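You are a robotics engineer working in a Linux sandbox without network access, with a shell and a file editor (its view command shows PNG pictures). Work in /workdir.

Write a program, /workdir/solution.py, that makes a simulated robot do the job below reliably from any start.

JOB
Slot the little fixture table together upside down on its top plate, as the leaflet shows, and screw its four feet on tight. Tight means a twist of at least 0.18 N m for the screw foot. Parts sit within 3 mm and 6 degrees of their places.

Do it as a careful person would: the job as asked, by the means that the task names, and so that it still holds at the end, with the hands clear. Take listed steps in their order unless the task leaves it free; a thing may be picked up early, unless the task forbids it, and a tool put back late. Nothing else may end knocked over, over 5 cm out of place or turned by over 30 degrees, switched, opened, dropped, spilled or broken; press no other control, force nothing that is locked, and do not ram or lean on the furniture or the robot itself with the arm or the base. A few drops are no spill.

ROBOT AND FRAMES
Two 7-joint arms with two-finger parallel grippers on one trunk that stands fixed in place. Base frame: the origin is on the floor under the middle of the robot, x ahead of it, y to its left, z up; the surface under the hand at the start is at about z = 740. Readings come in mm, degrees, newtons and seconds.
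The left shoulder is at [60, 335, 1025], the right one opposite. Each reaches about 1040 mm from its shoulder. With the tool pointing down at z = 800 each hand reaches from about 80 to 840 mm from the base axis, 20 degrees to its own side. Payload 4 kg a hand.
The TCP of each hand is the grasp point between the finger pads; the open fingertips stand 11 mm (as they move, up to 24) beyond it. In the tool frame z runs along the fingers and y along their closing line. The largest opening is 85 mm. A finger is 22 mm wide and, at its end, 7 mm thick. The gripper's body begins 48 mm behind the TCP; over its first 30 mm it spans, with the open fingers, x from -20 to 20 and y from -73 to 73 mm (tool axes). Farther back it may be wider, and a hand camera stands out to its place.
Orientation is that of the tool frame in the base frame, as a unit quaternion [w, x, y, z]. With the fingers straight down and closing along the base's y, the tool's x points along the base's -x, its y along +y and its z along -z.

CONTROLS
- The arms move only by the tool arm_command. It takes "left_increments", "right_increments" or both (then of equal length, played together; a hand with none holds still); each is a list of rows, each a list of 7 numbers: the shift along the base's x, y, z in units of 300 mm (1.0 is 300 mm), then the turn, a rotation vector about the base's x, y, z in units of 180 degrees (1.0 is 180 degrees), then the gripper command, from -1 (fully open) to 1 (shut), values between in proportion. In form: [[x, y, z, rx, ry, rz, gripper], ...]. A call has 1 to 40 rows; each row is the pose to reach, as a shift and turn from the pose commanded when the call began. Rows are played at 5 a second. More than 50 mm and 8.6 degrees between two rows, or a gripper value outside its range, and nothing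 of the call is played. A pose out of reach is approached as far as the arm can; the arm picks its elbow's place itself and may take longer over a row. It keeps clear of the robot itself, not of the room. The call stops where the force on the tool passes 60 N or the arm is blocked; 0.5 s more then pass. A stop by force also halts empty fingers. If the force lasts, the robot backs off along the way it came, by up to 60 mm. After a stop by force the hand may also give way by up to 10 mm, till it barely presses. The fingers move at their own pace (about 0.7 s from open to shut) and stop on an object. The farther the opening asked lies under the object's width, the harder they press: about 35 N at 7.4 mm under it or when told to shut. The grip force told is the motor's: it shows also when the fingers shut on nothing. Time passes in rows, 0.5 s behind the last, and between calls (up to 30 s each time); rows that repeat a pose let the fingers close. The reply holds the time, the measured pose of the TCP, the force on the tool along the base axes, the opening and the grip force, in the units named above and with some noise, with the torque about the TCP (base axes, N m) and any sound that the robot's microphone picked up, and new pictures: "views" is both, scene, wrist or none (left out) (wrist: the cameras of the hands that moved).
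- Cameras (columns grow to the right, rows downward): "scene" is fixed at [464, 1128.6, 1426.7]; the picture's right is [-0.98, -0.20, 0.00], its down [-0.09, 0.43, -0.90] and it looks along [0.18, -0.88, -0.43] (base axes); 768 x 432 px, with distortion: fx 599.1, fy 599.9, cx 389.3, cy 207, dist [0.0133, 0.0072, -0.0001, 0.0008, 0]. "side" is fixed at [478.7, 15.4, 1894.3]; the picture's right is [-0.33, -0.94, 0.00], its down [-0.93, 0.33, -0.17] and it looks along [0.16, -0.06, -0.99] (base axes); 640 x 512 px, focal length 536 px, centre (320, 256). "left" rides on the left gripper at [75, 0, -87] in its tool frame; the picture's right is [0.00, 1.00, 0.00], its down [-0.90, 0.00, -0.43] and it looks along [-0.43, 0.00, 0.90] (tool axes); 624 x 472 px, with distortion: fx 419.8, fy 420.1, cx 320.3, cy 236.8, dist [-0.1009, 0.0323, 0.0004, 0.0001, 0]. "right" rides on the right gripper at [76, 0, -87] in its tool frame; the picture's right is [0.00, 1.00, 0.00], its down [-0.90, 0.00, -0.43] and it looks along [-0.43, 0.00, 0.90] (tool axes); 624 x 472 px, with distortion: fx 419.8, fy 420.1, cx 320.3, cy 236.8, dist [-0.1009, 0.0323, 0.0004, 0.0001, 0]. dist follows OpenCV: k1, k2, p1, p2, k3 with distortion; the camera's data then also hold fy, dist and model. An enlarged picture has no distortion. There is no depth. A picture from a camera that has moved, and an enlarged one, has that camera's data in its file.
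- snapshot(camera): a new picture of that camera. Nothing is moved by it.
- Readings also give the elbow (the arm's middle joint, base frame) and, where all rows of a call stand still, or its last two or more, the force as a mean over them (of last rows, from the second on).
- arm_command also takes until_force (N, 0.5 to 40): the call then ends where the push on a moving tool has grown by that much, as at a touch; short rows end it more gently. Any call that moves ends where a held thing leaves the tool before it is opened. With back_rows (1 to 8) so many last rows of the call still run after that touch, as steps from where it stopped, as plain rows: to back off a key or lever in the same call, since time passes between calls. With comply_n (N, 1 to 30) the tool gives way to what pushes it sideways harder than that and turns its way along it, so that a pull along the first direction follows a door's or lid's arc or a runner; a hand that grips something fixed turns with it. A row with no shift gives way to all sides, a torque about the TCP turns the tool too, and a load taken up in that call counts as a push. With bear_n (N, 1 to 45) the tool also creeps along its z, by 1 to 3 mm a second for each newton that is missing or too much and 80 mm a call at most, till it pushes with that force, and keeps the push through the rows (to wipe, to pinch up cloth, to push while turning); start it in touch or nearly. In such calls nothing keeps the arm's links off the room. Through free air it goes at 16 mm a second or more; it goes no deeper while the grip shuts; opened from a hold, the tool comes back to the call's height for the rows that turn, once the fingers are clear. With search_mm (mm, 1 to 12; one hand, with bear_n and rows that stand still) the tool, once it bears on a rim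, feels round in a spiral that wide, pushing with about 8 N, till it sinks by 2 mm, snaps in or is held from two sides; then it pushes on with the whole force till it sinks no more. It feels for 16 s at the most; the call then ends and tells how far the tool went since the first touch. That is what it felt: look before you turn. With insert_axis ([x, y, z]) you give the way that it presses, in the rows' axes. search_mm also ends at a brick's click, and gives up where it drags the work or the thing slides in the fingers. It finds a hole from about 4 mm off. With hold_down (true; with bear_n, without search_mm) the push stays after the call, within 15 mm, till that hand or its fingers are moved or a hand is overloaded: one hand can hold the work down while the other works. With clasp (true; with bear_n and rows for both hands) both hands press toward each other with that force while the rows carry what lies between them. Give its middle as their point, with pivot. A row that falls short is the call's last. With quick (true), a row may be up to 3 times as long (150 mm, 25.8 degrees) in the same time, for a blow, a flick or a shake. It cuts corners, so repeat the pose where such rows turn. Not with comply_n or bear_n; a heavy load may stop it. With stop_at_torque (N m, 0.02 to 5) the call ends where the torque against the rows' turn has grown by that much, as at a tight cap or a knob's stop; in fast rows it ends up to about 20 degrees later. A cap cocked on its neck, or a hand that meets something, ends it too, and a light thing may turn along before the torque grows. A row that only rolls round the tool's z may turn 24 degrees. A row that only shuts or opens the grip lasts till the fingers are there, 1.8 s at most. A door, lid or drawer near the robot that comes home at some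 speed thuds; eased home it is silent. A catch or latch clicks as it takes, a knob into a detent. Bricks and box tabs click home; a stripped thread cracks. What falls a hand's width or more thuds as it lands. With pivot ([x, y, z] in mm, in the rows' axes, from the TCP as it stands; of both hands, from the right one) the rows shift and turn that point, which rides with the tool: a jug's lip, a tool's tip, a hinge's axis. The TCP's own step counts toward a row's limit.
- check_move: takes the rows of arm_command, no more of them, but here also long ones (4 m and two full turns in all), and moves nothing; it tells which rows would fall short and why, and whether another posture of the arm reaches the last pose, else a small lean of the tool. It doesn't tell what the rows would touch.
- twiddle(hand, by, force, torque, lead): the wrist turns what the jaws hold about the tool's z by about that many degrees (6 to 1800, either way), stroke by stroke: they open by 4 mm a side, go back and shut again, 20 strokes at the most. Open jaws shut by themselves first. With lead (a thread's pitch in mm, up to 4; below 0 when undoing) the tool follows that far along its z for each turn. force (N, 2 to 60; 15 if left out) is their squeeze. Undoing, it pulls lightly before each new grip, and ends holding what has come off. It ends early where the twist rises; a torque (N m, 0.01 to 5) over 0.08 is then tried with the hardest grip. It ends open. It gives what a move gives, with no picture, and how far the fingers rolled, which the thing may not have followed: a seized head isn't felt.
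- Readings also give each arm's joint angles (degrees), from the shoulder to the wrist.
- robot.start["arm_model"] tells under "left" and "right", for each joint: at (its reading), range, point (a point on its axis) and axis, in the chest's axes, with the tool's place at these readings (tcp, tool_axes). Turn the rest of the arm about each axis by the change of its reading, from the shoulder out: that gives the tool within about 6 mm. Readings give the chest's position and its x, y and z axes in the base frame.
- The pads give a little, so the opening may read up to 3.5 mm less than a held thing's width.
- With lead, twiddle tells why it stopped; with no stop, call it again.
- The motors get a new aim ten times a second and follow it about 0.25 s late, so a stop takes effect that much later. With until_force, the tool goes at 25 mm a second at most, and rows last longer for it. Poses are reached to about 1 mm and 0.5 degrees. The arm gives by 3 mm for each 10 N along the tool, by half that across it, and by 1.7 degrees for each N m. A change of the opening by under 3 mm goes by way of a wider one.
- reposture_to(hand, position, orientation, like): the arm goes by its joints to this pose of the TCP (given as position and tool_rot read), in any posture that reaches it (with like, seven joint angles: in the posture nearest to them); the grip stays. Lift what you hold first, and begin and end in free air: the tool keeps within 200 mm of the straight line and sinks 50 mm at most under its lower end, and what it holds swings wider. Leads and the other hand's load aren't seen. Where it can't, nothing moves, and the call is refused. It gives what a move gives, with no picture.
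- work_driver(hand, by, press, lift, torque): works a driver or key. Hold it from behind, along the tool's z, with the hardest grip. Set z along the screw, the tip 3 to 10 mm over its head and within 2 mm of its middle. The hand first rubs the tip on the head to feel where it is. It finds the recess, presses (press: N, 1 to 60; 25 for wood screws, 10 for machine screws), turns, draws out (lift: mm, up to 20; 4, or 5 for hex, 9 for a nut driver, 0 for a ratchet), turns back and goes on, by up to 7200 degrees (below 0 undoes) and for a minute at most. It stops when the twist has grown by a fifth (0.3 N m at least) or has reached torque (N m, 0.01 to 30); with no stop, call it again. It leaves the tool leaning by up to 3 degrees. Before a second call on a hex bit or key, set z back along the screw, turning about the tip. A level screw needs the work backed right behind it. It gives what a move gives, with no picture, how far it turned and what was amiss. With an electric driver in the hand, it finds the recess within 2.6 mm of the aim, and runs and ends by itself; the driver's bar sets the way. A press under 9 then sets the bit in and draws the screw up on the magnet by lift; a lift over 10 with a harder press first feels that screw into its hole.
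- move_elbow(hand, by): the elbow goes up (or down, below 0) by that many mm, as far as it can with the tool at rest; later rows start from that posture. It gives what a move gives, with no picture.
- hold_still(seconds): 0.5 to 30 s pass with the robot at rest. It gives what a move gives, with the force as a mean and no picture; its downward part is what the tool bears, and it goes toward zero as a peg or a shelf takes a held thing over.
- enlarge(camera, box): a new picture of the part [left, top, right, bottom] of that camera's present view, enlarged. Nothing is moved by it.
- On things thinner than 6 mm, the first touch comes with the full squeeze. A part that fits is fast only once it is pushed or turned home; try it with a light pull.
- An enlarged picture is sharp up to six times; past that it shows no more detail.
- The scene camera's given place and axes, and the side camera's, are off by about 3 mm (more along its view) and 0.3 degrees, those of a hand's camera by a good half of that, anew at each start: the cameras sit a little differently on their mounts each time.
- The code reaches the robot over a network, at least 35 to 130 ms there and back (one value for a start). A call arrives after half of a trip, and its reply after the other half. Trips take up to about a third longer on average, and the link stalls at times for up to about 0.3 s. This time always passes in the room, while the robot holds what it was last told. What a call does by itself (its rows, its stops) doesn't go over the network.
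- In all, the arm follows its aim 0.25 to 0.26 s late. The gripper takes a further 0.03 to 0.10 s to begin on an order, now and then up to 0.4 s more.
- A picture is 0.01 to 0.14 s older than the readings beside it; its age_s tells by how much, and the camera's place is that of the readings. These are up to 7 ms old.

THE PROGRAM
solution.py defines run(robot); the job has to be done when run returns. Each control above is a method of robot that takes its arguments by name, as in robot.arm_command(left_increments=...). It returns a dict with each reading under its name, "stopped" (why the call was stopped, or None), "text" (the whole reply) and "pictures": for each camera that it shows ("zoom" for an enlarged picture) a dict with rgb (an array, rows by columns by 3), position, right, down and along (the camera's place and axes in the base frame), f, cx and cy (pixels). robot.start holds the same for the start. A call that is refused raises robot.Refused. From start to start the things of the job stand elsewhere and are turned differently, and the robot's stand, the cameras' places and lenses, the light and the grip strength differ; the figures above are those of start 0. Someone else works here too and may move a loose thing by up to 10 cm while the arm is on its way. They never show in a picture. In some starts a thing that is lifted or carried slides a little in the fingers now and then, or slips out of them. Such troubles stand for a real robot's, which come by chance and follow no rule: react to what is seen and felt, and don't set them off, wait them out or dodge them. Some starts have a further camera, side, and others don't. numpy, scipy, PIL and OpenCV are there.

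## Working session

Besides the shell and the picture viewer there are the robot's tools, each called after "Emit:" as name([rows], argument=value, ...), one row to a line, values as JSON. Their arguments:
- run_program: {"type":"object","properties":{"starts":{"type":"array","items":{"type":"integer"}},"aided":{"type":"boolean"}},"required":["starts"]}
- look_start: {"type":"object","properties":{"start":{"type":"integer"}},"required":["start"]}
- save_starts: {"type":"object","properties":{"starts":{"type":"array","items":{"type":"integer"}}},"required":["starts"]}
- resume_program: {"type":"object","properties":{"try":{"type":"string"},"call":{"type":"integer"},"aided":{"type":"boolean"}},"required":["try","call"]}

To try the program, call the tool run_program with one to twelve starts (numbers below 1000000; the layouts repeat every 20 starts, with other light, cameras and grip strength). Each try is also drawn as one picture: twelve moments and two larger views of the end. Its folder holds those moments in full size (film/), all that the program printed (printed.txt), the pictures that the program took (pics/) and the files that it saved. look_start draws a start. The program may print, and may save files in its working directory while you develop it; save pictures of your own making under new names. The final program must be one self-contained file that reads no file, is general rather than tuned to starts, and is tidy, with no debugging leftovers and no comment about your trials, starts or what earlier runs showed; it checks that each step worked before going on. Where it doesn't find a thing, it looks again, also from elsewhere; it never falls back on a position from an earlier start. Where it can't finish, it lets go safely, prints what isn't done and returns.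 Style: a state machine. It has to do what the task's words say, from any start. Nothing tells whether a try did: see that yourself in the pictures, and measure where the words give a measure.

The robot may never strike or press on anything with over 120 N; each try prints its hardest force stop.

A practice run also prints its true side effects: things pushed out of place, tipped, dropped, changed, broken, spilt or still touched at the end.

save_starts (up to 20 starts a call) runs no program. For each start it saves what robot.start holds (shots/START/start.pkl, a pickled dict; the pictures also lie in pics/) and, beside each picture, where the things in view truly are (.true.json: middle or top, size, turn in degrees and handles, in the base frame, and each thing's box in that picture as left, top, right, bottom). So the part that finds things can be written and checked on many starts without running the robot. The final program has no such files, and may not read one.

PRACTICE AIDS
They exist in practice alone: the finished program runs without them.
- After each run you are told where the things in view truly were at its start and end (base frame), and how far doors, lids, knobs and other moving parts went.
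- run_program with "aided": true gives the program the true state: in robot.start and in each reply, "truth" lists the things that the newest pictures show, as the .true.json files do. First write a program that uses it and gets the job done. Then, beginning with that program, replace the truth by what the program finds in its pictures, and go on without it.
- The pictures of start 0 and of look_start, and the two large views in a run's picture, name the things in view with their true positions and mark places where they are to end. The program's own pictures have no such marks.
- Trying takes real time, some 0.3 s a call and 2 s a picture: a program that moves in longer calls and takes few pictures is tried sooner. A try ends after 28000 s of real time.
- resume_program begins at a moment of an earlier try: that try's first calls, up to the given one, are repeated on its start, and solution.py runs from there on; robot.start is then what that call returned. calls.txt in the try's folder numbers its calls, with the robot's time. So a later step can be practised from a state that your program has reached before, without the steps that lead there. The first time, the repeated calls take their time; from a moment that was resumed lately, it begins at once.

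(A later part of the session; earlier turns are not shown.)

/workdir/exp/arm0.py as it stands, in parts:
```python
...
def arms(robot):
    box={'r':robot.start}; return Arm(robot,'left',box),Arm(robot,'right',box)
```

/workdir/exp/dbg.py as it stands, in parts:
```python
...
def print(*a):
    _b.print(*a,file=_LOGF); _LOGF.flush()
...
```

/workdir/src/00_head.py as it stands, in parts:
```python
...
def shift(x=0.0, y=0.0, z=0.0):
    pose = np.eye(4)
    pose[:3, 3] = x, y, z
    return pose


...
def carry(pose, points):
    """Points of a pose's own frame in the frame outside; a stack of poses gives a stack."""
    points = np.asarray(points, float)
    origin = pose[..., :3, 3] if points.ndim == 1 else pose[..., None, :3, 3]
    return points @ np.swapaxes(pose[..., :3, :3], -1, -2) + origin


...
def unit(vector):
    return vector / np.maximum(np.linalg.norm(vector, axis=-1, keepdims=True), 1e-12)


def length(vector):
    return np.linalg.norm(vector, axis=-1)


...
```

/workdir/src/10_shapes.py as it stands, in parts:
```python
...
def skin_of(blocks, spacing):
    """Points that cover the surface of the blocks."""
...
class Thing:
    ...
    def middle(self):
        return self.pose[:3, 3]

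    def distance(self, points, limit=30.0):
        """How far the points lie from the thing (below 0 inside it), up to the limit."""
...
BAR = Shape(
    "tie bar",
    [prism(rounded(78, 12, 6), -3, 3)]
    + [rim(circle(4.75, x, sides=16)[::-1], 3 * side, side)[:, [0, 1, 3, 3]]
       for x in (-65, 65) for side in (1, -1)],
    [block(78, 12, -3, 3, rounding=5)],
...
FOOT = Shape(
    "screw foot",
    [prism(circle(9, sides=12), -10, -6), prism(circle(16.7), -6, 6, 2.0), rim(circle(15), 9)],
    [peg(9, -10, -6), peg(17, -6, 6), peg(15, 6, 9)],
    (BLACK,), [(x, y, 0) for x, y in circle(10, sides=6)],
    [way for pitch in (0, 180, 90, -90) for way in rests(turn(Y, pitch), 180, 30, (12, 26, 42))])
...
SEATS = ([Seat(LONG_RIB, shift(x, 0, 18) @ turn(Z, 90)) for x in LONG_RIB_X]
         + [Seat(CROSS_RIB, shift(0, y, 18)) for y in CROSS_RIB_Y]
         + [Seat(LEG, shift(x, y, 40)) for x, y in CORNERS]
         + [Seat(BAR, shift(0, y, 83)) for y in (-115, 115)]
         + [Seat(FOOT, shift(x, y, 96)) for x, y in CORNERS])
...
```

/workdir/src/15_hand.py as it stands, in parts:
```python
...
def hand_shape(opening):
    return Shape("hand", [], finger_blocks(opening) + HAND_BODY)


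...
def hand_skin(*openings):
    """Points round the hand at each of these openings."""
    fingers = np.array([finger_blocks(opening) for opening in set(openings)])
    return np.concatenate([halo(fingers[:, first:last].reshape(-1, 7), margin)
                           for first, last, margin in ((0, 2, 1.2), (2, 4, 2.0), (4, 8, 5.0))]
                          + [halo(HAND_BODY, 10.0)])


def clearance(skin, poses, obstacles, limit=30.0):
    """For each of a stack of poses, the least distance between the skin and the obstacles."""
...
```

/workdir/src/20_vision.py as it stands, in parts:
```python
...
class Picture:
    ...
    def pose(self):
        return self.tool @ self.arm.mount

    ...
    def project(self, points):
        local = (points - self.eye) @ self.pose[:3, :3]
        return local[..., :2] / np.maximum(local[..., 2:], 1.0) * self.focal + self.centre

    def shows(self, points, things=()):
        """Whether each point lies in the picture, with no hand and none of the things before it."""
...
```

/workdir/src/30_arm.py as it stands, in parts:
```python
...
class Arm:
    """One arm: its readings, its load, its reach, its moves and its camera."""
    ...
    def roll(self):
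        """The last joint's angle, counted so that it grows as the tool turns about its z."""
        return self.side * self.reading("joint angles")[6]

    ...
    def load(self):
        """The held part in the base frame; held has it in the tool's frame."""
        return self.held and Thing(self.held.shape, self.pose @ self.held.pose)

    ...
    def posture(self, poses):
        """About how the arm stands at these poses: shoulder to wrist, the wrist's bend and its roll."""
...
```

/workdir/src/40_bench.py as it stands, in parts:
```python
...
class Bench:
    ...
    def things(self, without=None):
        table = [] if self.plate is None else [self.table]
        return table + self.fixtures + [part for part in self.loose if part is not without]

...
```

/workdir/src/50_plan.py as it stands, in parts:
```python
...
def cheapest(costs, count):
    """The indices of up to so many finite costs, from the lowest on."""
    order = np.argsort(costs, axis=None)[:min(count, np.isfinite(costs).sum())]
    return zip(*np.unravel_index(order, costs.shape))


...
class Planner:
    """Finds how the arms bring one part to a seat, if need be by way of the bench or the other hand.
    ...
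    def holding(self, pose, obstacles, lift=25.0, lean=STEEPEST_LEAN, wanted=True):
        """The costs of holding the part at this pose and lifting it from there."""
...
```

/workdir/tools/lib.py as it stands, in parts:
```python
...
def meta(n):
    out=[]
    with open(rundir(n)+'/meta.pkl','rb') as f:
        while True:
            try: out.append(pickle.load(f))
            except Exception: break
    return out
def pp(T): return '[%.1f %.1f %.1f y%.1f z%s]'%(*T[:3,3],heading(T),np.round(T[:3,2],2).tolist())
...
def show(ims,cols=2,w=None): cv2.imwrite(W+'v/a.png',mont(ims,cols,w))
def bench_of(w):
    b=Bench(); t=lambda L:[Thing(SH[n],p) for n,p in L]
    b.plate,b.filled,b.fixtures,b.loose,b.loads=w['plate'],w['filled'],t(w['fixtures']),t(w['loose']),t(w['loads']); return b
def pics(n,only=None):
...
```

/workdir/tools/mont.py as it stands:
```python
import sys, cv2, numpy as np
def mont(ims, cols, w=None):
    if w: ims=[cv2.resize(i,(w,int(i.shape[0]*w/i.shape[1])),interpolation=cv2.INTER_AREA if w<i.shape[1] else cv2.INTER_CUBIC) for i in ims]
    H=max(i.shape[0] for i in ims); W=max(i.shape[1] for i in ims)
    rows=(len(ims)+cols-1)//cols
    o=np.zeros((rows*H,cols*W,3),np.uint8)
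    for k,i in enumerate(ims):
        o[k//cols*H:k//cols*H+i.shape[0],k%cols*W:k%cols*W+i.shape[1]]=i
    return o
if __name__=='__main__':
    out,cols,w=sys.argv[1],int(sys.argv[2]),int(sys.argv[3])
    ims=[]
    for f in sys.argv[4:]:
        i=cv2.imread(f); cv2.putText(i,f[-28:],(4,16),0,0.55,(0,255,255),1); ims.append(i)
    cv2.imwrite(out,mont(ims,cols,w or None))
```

View /workdir/v/a.png

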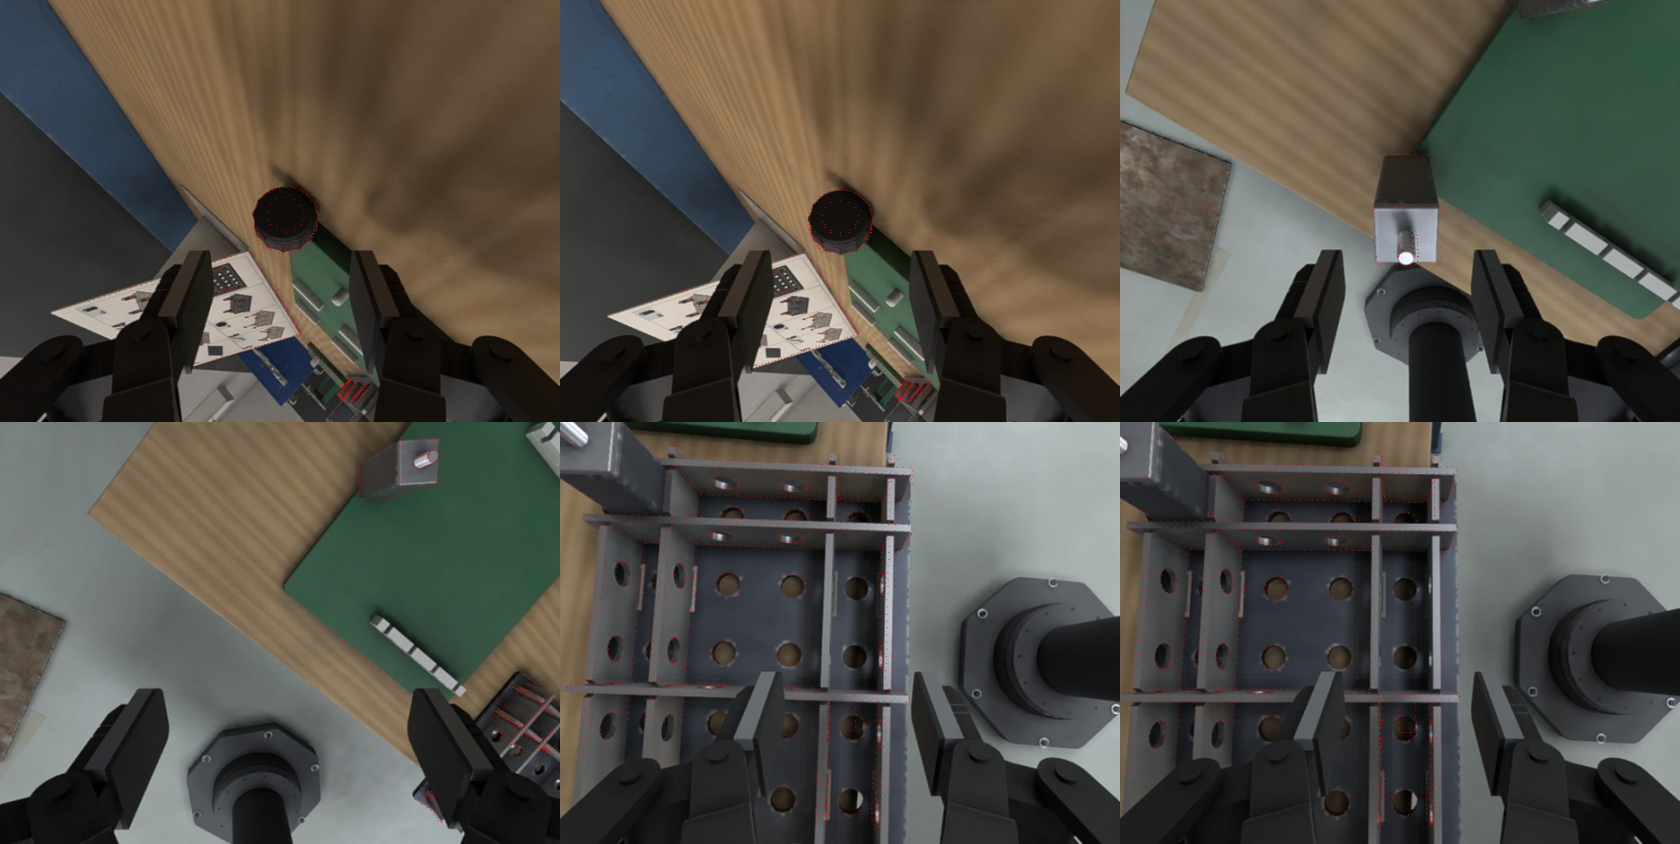

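```bash
cd /workdir; cat >> tools/lib.py <<'E'
def fake_arms(run):
    "arms good for planning"
    rd=next(d for k,n,d in meta(run) if k=='call'); rig=types.SimpleNamespace(readings=rd); arms=[]
    for name,side in (('left',1),('right',-1)):
        a=Arm.__new__(Arm); a.rig,a.name,a.side=rig,name,side; a.shoulder=np.array([60,335.*side,1025])+np.array(rd['chest position'])-[0,0,1025]; a.held=None; arms.append(a)
    rig.arms=tuple(arms); return rig.arms
def tool_at(rd,h):
    T=shift(*rd[h+'_position']); T[:3,:3]=Rotation.from_quat(np.roll(rd[h+'_tool_rot'],-1)).as_matrix(); return T
E
cat > /tmp/a.py <<'E'
exec(open('/workdir/tools/lib.py').read())
M=meta((20,1))
for n in (775,811,847):
    rd=[d for k,i,d in M if k=='call' and i==n][0]; T=tool_at(rd,'right')
    b=bench_of([d for k,i,d in M if k=='state' and i<=n][-1]['world'])
    print(n,pp(T),rd['right_torque'],rd['right_force'],rd['right_elbow'])
    for blk in hand_shape(52).blocks:
        P=carry(T,skin_of([blk],3)); print('  ',blk,'z %.1f'%(P[:,2].min()-740),['%.1f'%t.distance(P).min() for t in b.things()])
    break
p=pics((20,1),[774])[774]; print([t for t in p.truth if 'foot' in t['name']], [t['name'] for t in p.truth])
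for s in (1,6,13,19): print([d for k,i,d in meta((20,s)) if k=='call'][0]['chest position'])
M=meta((20,19)); w=[d for k,i,d in M if k=='state' and d['name']=='choose'][-1]; b=bench_of(w['world']); b.ground=w['ground']; arms=fake_arms((20,19))
for t in b.things(): print(t.shape.name,pp(t.pose))
bar=[t for t in b.loose if t.shape is BAR][0]
P=Planner(arms,b,bar,[b.plate@SEATS[14].pose],[],False)
c=P.holding(bar.pose,[])
for r,k in cheapest(c+P.costs,12):
    g=P.grasps[k]; T=bar.pose@g.pose; print(r,pp(T),'%.1f'%c[r,k],arms[r].posture(T),[round(clearance(hand_skin(g.opening,g.width),[T],[o])[0],1) for o in P.obstacles])
print(np.isfinite(P.picking).sum())
E
python3 /tmp/a.py; grep -n "^77[56]\b" runs/020_start1/calls.txt | cut -c1-400
```

```text
775 [833.3 -436.5 774.0 y-61.0 z[0.57, 0.63, -0.53]] [0.04, -0.01, 0.02] [0.7, 1.3, 2.2] [433.9, -501.4, 1115.6]
   [  0.   -29.75  17.35  11.     3.75   3.     0.  ] z 36.6 ['30.0', '30.0', '30.0', '30.0', '14.9']
   [ 0.   29.75 17.35 11.    3.75  3.    0.  ] z -5.6 ['30.0', '14.1', '30.0', '30.0', '5.4']
   [  0.   -33.    -2.15  11.     7.    16.5    0.  ] z 39.7 ['30.0', '30.0', '30.0', '30.0', '17.1']
   [ 0.   33.   -2.15 11.    7.   16.5   0.  ] z -7.1 ['30.0', '17.7', '30.0', '30.0', '8.7']
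   [  0.   -43.   -30.15  18.    16.    11.5    0.  ] z 54.5 ['30.0', '30.0', '30.0', '30.0', '30.0']
   [  0.    43.   -30.15  18.    16.    11.5    0.  ] z -6.5 ['30.0', '30.0', '30.0', '30.0', '30.0']
   [  0.   -50.   -43.65  19.    14.     8.     0.  ] z 69.3 ['30.0', '30.0', '30.0', '30.0', '30.0']
   [  0.    50.   -43.65  19.    14.     8.     0.  ] z -1.6 ['30.0', '30.0', '30.0', '30.0', '30.0']
   [  0.   0. -70.  20.  70.  22.   0.] z 0.2 ['30.0', '30.0', '30.0', '30.0', '30.0']
   [   0.    0. -216.   44.   44.  124.   44.] z 44.9 ['30.0', '30.0', '30.0', '30.0', '30.0']
   [  80.     0.  -101.5   22.    20.    23.5    0. ] z 12.8 ['30.0', '30.0', '30.0', '30.0', '30.0']
   [  60.     0.  -148.5   22.    46.    26.5    0. ] z 26.9 ['30.0', '30.0', '30.0', '30.0', '30.0']
   [ -44.     0.  -101.5   12.    20.    23.5    0. ] z 75.8 ['30.0', '30.0', '30.0', '30.0', '30.0']
[{'name': 'screw foot', 'centre': [692.0, 154.0, 841.0], 'size': [34.0, 34.0, 19.0], 'yaw': 96.0, 'tilt': 0, 'foot_top_z': [832.0, 851.0]}] ['long rib', 'long rib', 'long rib', 'long rib', 'cross rib', 'cross rib', 'cross rib', 'cross rib', 'cross rib', 'stub leg', 'stub leg', 'stub leg', 'stub leg', 'tie bar', 'tie bar', 'screw foot']
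[-0.2, -0.2, 1024.9]
[0.0, 0.1, 1024.8]
[-0.1, 0.0, 1024.8]
[0.0, -0.1, 1024.6]
table [622.6 -59.7 745.9 y-0.5 z[0.0, 0.0, 1.0]]
cross rib rack [699.3 -373.7 752.0 y0.1 z[0.0, -0.0, 1.0]]
long rib rack [682.9 233.9 752.0 y-1.2 z[0.0, -0.0, 1.0]]
leaflet [907.4 -20.5 744.0 y-1.6 z[-0.87, 0.02, 0.5]]
tie bar [834.6 -337.1 762.0 y89.8 z[-0.0, 0.0, 1.0]]
screw foot [674.9 -554.8 750.0 y151.8 z[0.0, 0.0, 1.0]]
screw foot [619.3 -556.4 750.0 y120.0 z[0.0, 0.0, 1.0]]
screw foot [702.3 -604.4 750.0 y-75.0 z[0.0, -0.0, 1.0]]
screw foot [517.2 -484.7 750.0 y151.2 z[-0.0, -0.0, 1.0]]
1 [829.7 -337.1 785.4 y89.8 z[0.21, -0.0, -0.98]] 0.7 (np.float64(708.1621393269614), np.float64(66.60037942915767), np.float64(-82.38555151745416)) [np.float64(30.0), np.float64(4.3), np.float64(30.0), np.float64(30.0), np.float64(30.0), np.float64(30.0), np.float64(30.0), np.float64(30.0)]
1 [829.7 -337.1 785.4 y-90.2 z[0.21, -0.0, -0.98]] 0.9 (np.float64(708.1621393269614), np.float64(66.60037942915767), np.float64(97.61444848254585)) [np.float64(30.0), np.float64(4.3), np.float64(30.0), np.float64(30.0), np.float64(30.0), np.float64(30.0), np.float64(30.0), np.float64(30.0)]
1 [829.4 -335.6 786.7 y88.2 z[0.21, -0.14, -0.97]] 0.8 (np.float64(709.789666876365), np.float64(68.85789043349182), np.float64(-75.62396435050714)) [np.float64(30.0), np.float64(4.3), np.float64(30.0), np.float64(30.0), np.float64(30.0), np.float64(30.0), np.float64(30.0), np.float64(30.0)]
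1 [829.4 -338.5 786.7 y91.5 z[0.21, 0.14, -0.97]] 0.8 (np.float64(709.7472876717246), np.float64(66.62543610158365), np.float64(-89.9214136622923)) [np.float64(30.0), np.float64(4.3), np.float64(30.0), np.float64(30.0), np.float64(30.0), np.float64(30.0), np.float64(30.0), np.float64(30.0)]
1 [829.4 -338.5 786.7 y-88.5 z[0.21, 0.14, -0.97]] 0.8 (np.float64(709.7472876717246), np.float64(66.62543610158365), np.float64(90.07858633770772)) [np.float64(30.0), np.float64(4.3), np.float64(30.0), np.float64(30.0), np.float64(30.0), np.float64(30.0), np.float64(30.0), np.float64(30.0)]
1 [828.0 -337.0 785.0 y89.8 z[0.28, -0.0, -0.96]] 0.4 (np.float64(685.1763722394708), np.float64(56.38005138498311), np.float64(-78.6553948747967)) [np.float64(30.0), np.float64(2.6), np.float64(30.0), np.float64(30.0), np.float64(30.0), np.float64(30.0), np.float64(30.0), np.float64(30.0)]
1 [829.4 -335.6 786.7 y-91.8 z[0.21, -0.14, -0.97]] 1.3 (np.float64(709.789666876365), np.float64(68.85789043349182), np.float64(104.37603564949288)) [np.float64(30.0), np.float64(4.3), np.float64(30.0), np.float64(30.0), np.float64(30.0), np.float64(30.0), np.float64(30.0), np.float64(30.0)]
1 [827.7 -335.6 786.2 y87.6 z[0.27, -0.14, -0.95]] 0.4 (np.float64(686.9782007664713), np.float64(59.31902879773326), np.float64(-69.89463205702297)) [np.float64(30.0), np.float64(2.6), np.float64(30.0), np.float64(30.0), np.float64(30.0), np.float64(30.0), np.float64(30.0), np.float64(30.0)]
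1 [829.2 -333.9 787.5 y86.4 z[0.2, -0.28, -0.94]] 1.0 (np.float64(714.9398784827528), np.float64(72.93409226398434), np.float64(-70.47741926360007)) [np.float64(30.0), np.float64(4.2), np.float64(30.0), np.float64(30.0), np.float64(30.0), np.float64(30.0), np.float64(30.0), np.float64(30.0)]
1 [829.2 -340.2 787.5 y-86.8 z[0.2, 0.28, -0.94]] 1.0 (np.float64(714.8563809466782), np.float64(69.08473961264838), np.float64(82.65363084328956)) [np.float64(30.0), np.float64(4.2), np.float64(30.0), np.float64(30.0), np.float64(30.0), np.float64(30.0), np.float64(30.0), np.float64(30.0)]
1 [827.7 -338.5 786.2 y92.0 z[0.27, 0.14, -0.95]] 0.4 (np.float64(686.9344142501863), np.float64(55.886686626643), np.float64(-88.4977648497914)) [np.float64(30.0), np.float64(2.6), np.float64(30.0), np.float64(30.0), np.float64(30.0), np.float64(30.0), np.float64(30.0), np.float64(30.0)]
1 [827.7 -338.5 786.2 y-88.0 z[0.27, 0.14, -0.95]] 0.5 (np.float64(686.9344142501863), np.float64(55.886686626643), np.float64(91.50223515020862)) [np.float64(30.0), np.float64(2.6), np.float64(30.0), np.float64(30.0), np.float64(30.0), np.float64(30.0), np.float64(30.0), np.float64(30.0)]
122
775:775 1606.6 s arm_command
776:776 1608.4 s arm_command
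```

```bash
cd /workdir; for s in 13 1; do grep -n "PLAN tie bar" -A16 runs/020_start$s/log.txt | grep -v "picture$\|STATE" | cut -c1-175 | sed 's/J \[.*\] *-\?[0-9]*//' | head -64; done | head -90
```

```text
652:  PLAN tie bar [770.5 -238.2 762.0 y90] right grasp [-1.5 0.0 25.2 y0 t172>0] c0.1 seat
654-   #386 r t705 n=20 [ 770.  -252.2  844.5] F [ 0  0 -1] Tz -0.02 w 33.3 
656-  part tie bar True 0.97 0.97 [ 0.   0.6  0.   0.  -0.  -0.1]
657-   #388 r t709 until_=4 n=15 [ 770.9 -241.   782.5] F [0 0 1] Tz 0.03 w 33.3 
658-   #389 r t710 n=2 [ 770.9 -241.1  782.5] F [ 0  0 -1] Tz 0.0 w 23.9 
659-   #390 r t712 n=5 [ 770.8 -240.9  826.8] F [ 0  0 -2] Tz 0.01 w 23.9 
662-   #391 r t717 n=21 [623.8 -78.4 887.7] F [ 1  0 -2] Tz 0.02 w 23.9 
663-   #392 l t722 n=20 [636.   73.3 949.2] F [0 0 0] Tz -0.01 w 85.3 
666-  table True 0.78 [630.0 40.3 745.7 y-0] [1.2 0.9 0.1]
667-  hold 0.95 0.95 0.95 [-0.2  0.   0.2 -0.   0.4  0.1]
668-   #395 r t724 n=4 [626.6 -76.9 874. ] F [-1  0 -2] Tz 0.0 w 23.9 
--
690:  PLAN tie bar [824.1 -237.7 762.0 y90] right grasp [-1.5 5.2 24.7 y2 t166>-56] c3.1 rest [796.0 -508.0 743.0 y0]
692-   #408 l t737 n=16 [398.9 498.1 996.5] F [-1  0  0] Tz 0.0 w 85.3 
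693-   #409 r t741 n=17 [ 807.6 -247.2  844.4] F [ 0  0 -1] Tz -0.02 w 33.8 
695-  part tie bar True 0.86 0.86 [ 0.5  0.5  0.   0.  -0.   0.2]
696-   #411 r t744 until_=4 n=15 [ 820.8 -238.1  781.2] F [ 0 -1  0] Tz -0.04 w 33.8 
697-   #412 r t745 n=2 [ 820.8 -238.2  781.4] F [0 0 0] Tz 0.0 w 24.7 
698-   #413 r t747 n=5 [ 820.5 -238.2  827. ] F [ 0  1 -2] Tz 0.01 w 24.7 
700:  PLAN tie bar [824.7 -237.2 762.0 y90] right grasp [-1.5 5.2 24.7 y2 t166>-56] c3.1 rest [796.0 -508.0 743.0 y0]
702-   #414 r t751 n=19 [ 794.  -503.5  786.6] F [ 0  0 -2] Tz 0.01 w 24.7 
703-   #415 r t754 until_=5 n=13 [ 795.6 -504.2  768.2] F [0 0 1] Tz -0.03 w 24.7  stopped in row 8 (right hand): touch
704-   #416 r t755 n=2 [ 795.7 -504.2  768.5] F [1 0 0] Tz -0.01 w 32.6 
705-   #417 r t756 n=5 [ 786.9 -491.4  823.1] F [0 0 0] Tz 0.02 w 32.6 
707-  part tie bar True 0.91 0.91 [ 0.3 -1.5 -0.   0.  -0.   0.1]
709:  PLAN tie bar [796.3 -509.5 743.0 y0] right grasp [-3.1 0.0 26.0 y0 t164>0] c0.5 seat
711-   #419 r t758 n=6 [ 777.4 -510.4  826. ] F [ 0 -1  0] Tz 0.03 w 32.6 
713-  part tie bar True 0.87 0.87 [ 0.5 -0.  -0.   0.  -0.   0.2]
714-   #421 r t762 until_=4 n=15 [ 794.3 -509.8  765.5] F [ 1 -1  1] Tz -0.02 w 32.6  stopped in row 15 (right hand): touch
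715-   #422 r t763 n=2 [ 793.4 -509.8  766.4] F [0 0 0] Tz 0.01 w 32.6 
716-   #423 r t764 n=2 [ 793.4 -509.6  766.5] F [0 0 0] Tz 0.0 w 24.0 
717-   #424 r t766 n=5 [ 794.6 -509.3  811.3] F [ 0 -1  0] Tz -0.01 w 24.0 
720-   #425 r t773 n=31 [627.3 155.6 890.8] F [ 1  0 -2] Tz 0.0 w 24.0 
721-   #426 l t777 n=15 [577.2 297.2 948. ] F [ 0 -1 -2] Tz 0.05 w 85.3 
724-  table True 0.74 [629.0 39.8 745.7 y-0] [-0.7 -0.4 -0.1]
725-  hold 0.92 0.92 0.92 [-0.4 -0.1 -0.1 -0.   0.2  0.1]
883:  PLAN tie bar [772.6 -234.9 762.0 y90] right grasp [0.0 1.7 23.9 y0 t176>-90] c1.0 seat
885-   #501 r t972 n=40 [ 731.6 -205.6  979.9] F [-1  1  0] Tz -0.04 w 33.2 
886-   #502 r t975 n=11 [ 764.9 -233.6  842.5] F [-1 -1  0] Tz 0.02 w 33.2 
888-  part tie bar True 0.97 0.97 [ 0.4  0.6  0.  -0.  -0.   0.1]
889-   #504 r t979 until_=4 n=15 [ 769.6 -235.3  779.7] F [0 0 0] Tz 0.03 w 33.2 
890-   #505 r t980 n=2 [ 769.6 -235.   779.9] F [-1  0  1] Tz 0.0 w 23.9 
891-   #506 r t982 n=5 [ 771.3 -234.1  825.3] F [ 0  0 -1] Tz -0.02 w 23.9 
894-   #507 r t986 n=19 [623.3 -74.4 884.4] F [-1 -1 -2] Tz -0.03 w 23.9 
895-   #508 l t990 n=13 [635.6  78.1 952.2] F [0 0 0] Tz -0.01 w 85.1 
898-  table True 0.80 [627.3 40.6 746.0 y-0] [ 1.1  1.8 -0.1]
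899-  hold 0.88 0.88 0.88 [-0.2 -0.2  1.7 -0.   0.1  0.1]
--
917:  PLAN tie bar [826.4 -235.2 762.0 y90] right grasp [-1.5 5.2 24.7 y2 t166>-56] c3.1 rest [796.0 -476.0 743.0 y0]
919-   #521 l t1004 n=16 [ 400.8  497.6 1002. ] F [0 0 0] Tz 0.04 w 85.1 
920-   #522 r t1008 n=17 [ 811.  -247.   840.3] F [0 1 0] Tz 0.01 w 33.5 
922-  part tie bar True 0.88 0.88 [ 0.5  0.6  0.   0.  -0.   0.2]
923-   #524 r t1012 until_=4 n=15 [ 822.  -235.7  781.2] F [0 0 0] Tz -0.04 w 33.5 
924-   #525 r t1013 n=2 [ 821.9 -235.9  781.1] F [ 0  1 -1] Tz -0.02 w 24.7 
925-   #526 r t1015 n=5 [ 823.4 -235.4  826.7] F [ 0  0 -2] Tz -0.01 w 24.7 
927:  PLAN tie bar [826.9 -234.6 762.0 y90] right grasp [-1.5 5.2 24.7 y2 t166>-56] c3.1 rest [796.0 -476.0 743.0 y0]
929-   #527 r t1019 n=19 [ 795.8 -472.5  789. ] F [ 0  0 -3] Tz -0.02 w 24.7 
930-   #528 r t1022 until_=5 n=13 [ 795.3 -472.4  768.2] F [0 0 1] Tz 0.01 w 24.7  stopped in row 8 (right hand): touch
931-   #529 r t1023 n=2 [ 796.1 -473.1  768.6] F [0 0 0] Tz 0.0 w 32.7 
932-   #530 r t1024 n=5 [ 788.9 -461.7  825.1] F [1 0 0] Tz -0.01 w 32.7 
934-  part tie bar True 0.92 0.92 [ 0.9 -0.8 -0.  -0.  -0.   0.8]
936:  PLAN tie bar [796.9 -476.8 743.0 y1] right grasp [-3.1 0.0 26.0 y0 t164>0] c0.5 seat
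938-   #532 r t1027 n=6 [ 775.9 -476.3  825.1] F [0 0 0] Tz -0.01 w 32.7 
940-  part tie bar True 0.89 0.89 [-0.4  0.3 -0.   0.  -0.   0.1]
941-   #534 r t1031 until_=4 n=15 [ 794.1 -476.5  765.5] F [ 0 -1  1] Tz -0.04 w 32.7  stopped in row 15 (right hand): touch
942-   #535 r t1032 n=2 [ 794.3 -476.5  765.5] F [-1  0  0] Tz 0.03 w 32.7 
943-   #536 r t1033 n=2 [ 794.3 -476.7  766.3] F [-1 -1  2] Tz 0.02 w 24.2 
944-   #537 r t1035 n=5 [ 794.4 -477.4  811.4] F [-1  1 -2] Tz 0.01 w 24.2 
947-   #538 r t1042 n=30 [625.4 156.2 890.7] F [-1  0 -2] Tz 0.01 w 24.2 
948-   #539 l t1045 n=15 [576.3 300.8 954. ] F [ 0  0 -1] Tz 0.02 w 85.1 
951-  table True 0.71 [626.4 40.1 746.0 y-0] [-1.1 -0.2  0.1]
952-  hold 0.92 0.92 0.92 [-0.  -0.2  0.   0.   0.3 -0. ]
```

```bash
cd /workdir; cat > /tmp/a.py <<'E'
exec(open('/workdir/tools/lib.py').read())
P=pics((20,1),range(776,811)); ims=[]
c=np.array([[843.5,-414.5,757]])
for n,p in P.items():
    if p.shows(c)[0]:
        u=p.project(c)[0]; r=30*p.focal/length(c[0]-p.eye)
        M=np.array([[120/r,0,120-u[0]*120/r],[0,120/r,120-u[1]*120/r]])
        im=cv2.warpAffine(p.rgb[:,:,::-1],M,(240,240),flags=cv2.INTER_CUBIC); im=(255*(im/255.)**.6).astype(np.uint8)
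        cv2.putText(im,'%d %s'%(n,np.round(unit(p.eye-c[0]),1)),(2,14),0,.45,(0,255,255),1); ims.append(im)
P=pics((20,13),range(440,470))
for n,p in list(P.items()):
    if p.bench.loads and p.bench.loads[0].shape is FOOT and len(ims)<14:
        c=p.bench.loads[0].middle[None]; u=p.project(c)[0]; r=30*p.focal/length(c[0]-p.eye)
        M=np.array([[120/r,0,120-u[0]*120/r],[0,120/r,120-u[1]*120/r]])
        im=cv2.warpAffine(p.rgb[:,:,::-1],M,(240,240),flags=cv2.INTER_CUBIC); ims.append((255*(im/255.)**.6).astype(np.uint8))
show(ims,7,None)
E
python3 /tmp/a.py; python3 -c "
import json
for s in (1,10): print([t for t in json.load(open('/workdir/shots/%d/pics/000_scene.true.json'%s))['things'] if 'foot' in t['name']])"; ls runs | grep 019
```

```text
[{'name': 'screw foot', 'centre': [502.0, -368.0, 749.0], 'size': [34.0, 34.0, 19.0], 'yaw': 73.0, 'tilt': 0, 'foot_top_z': [740.0, 759.0], 'box': [535, 158, 551, 170]}]
[{'name': 'screw foot', 'centre': [556.0, -448.0, 761.0], 'size': [34.0, 34.0, 19.0], 'yaw': -158.0, 'tilt': 0, 'foot_top_z': [752.0, 771.0], 'box': [560, 193, 566, 204]}]
019_start20
019_start21
019_start26
019_start31
```

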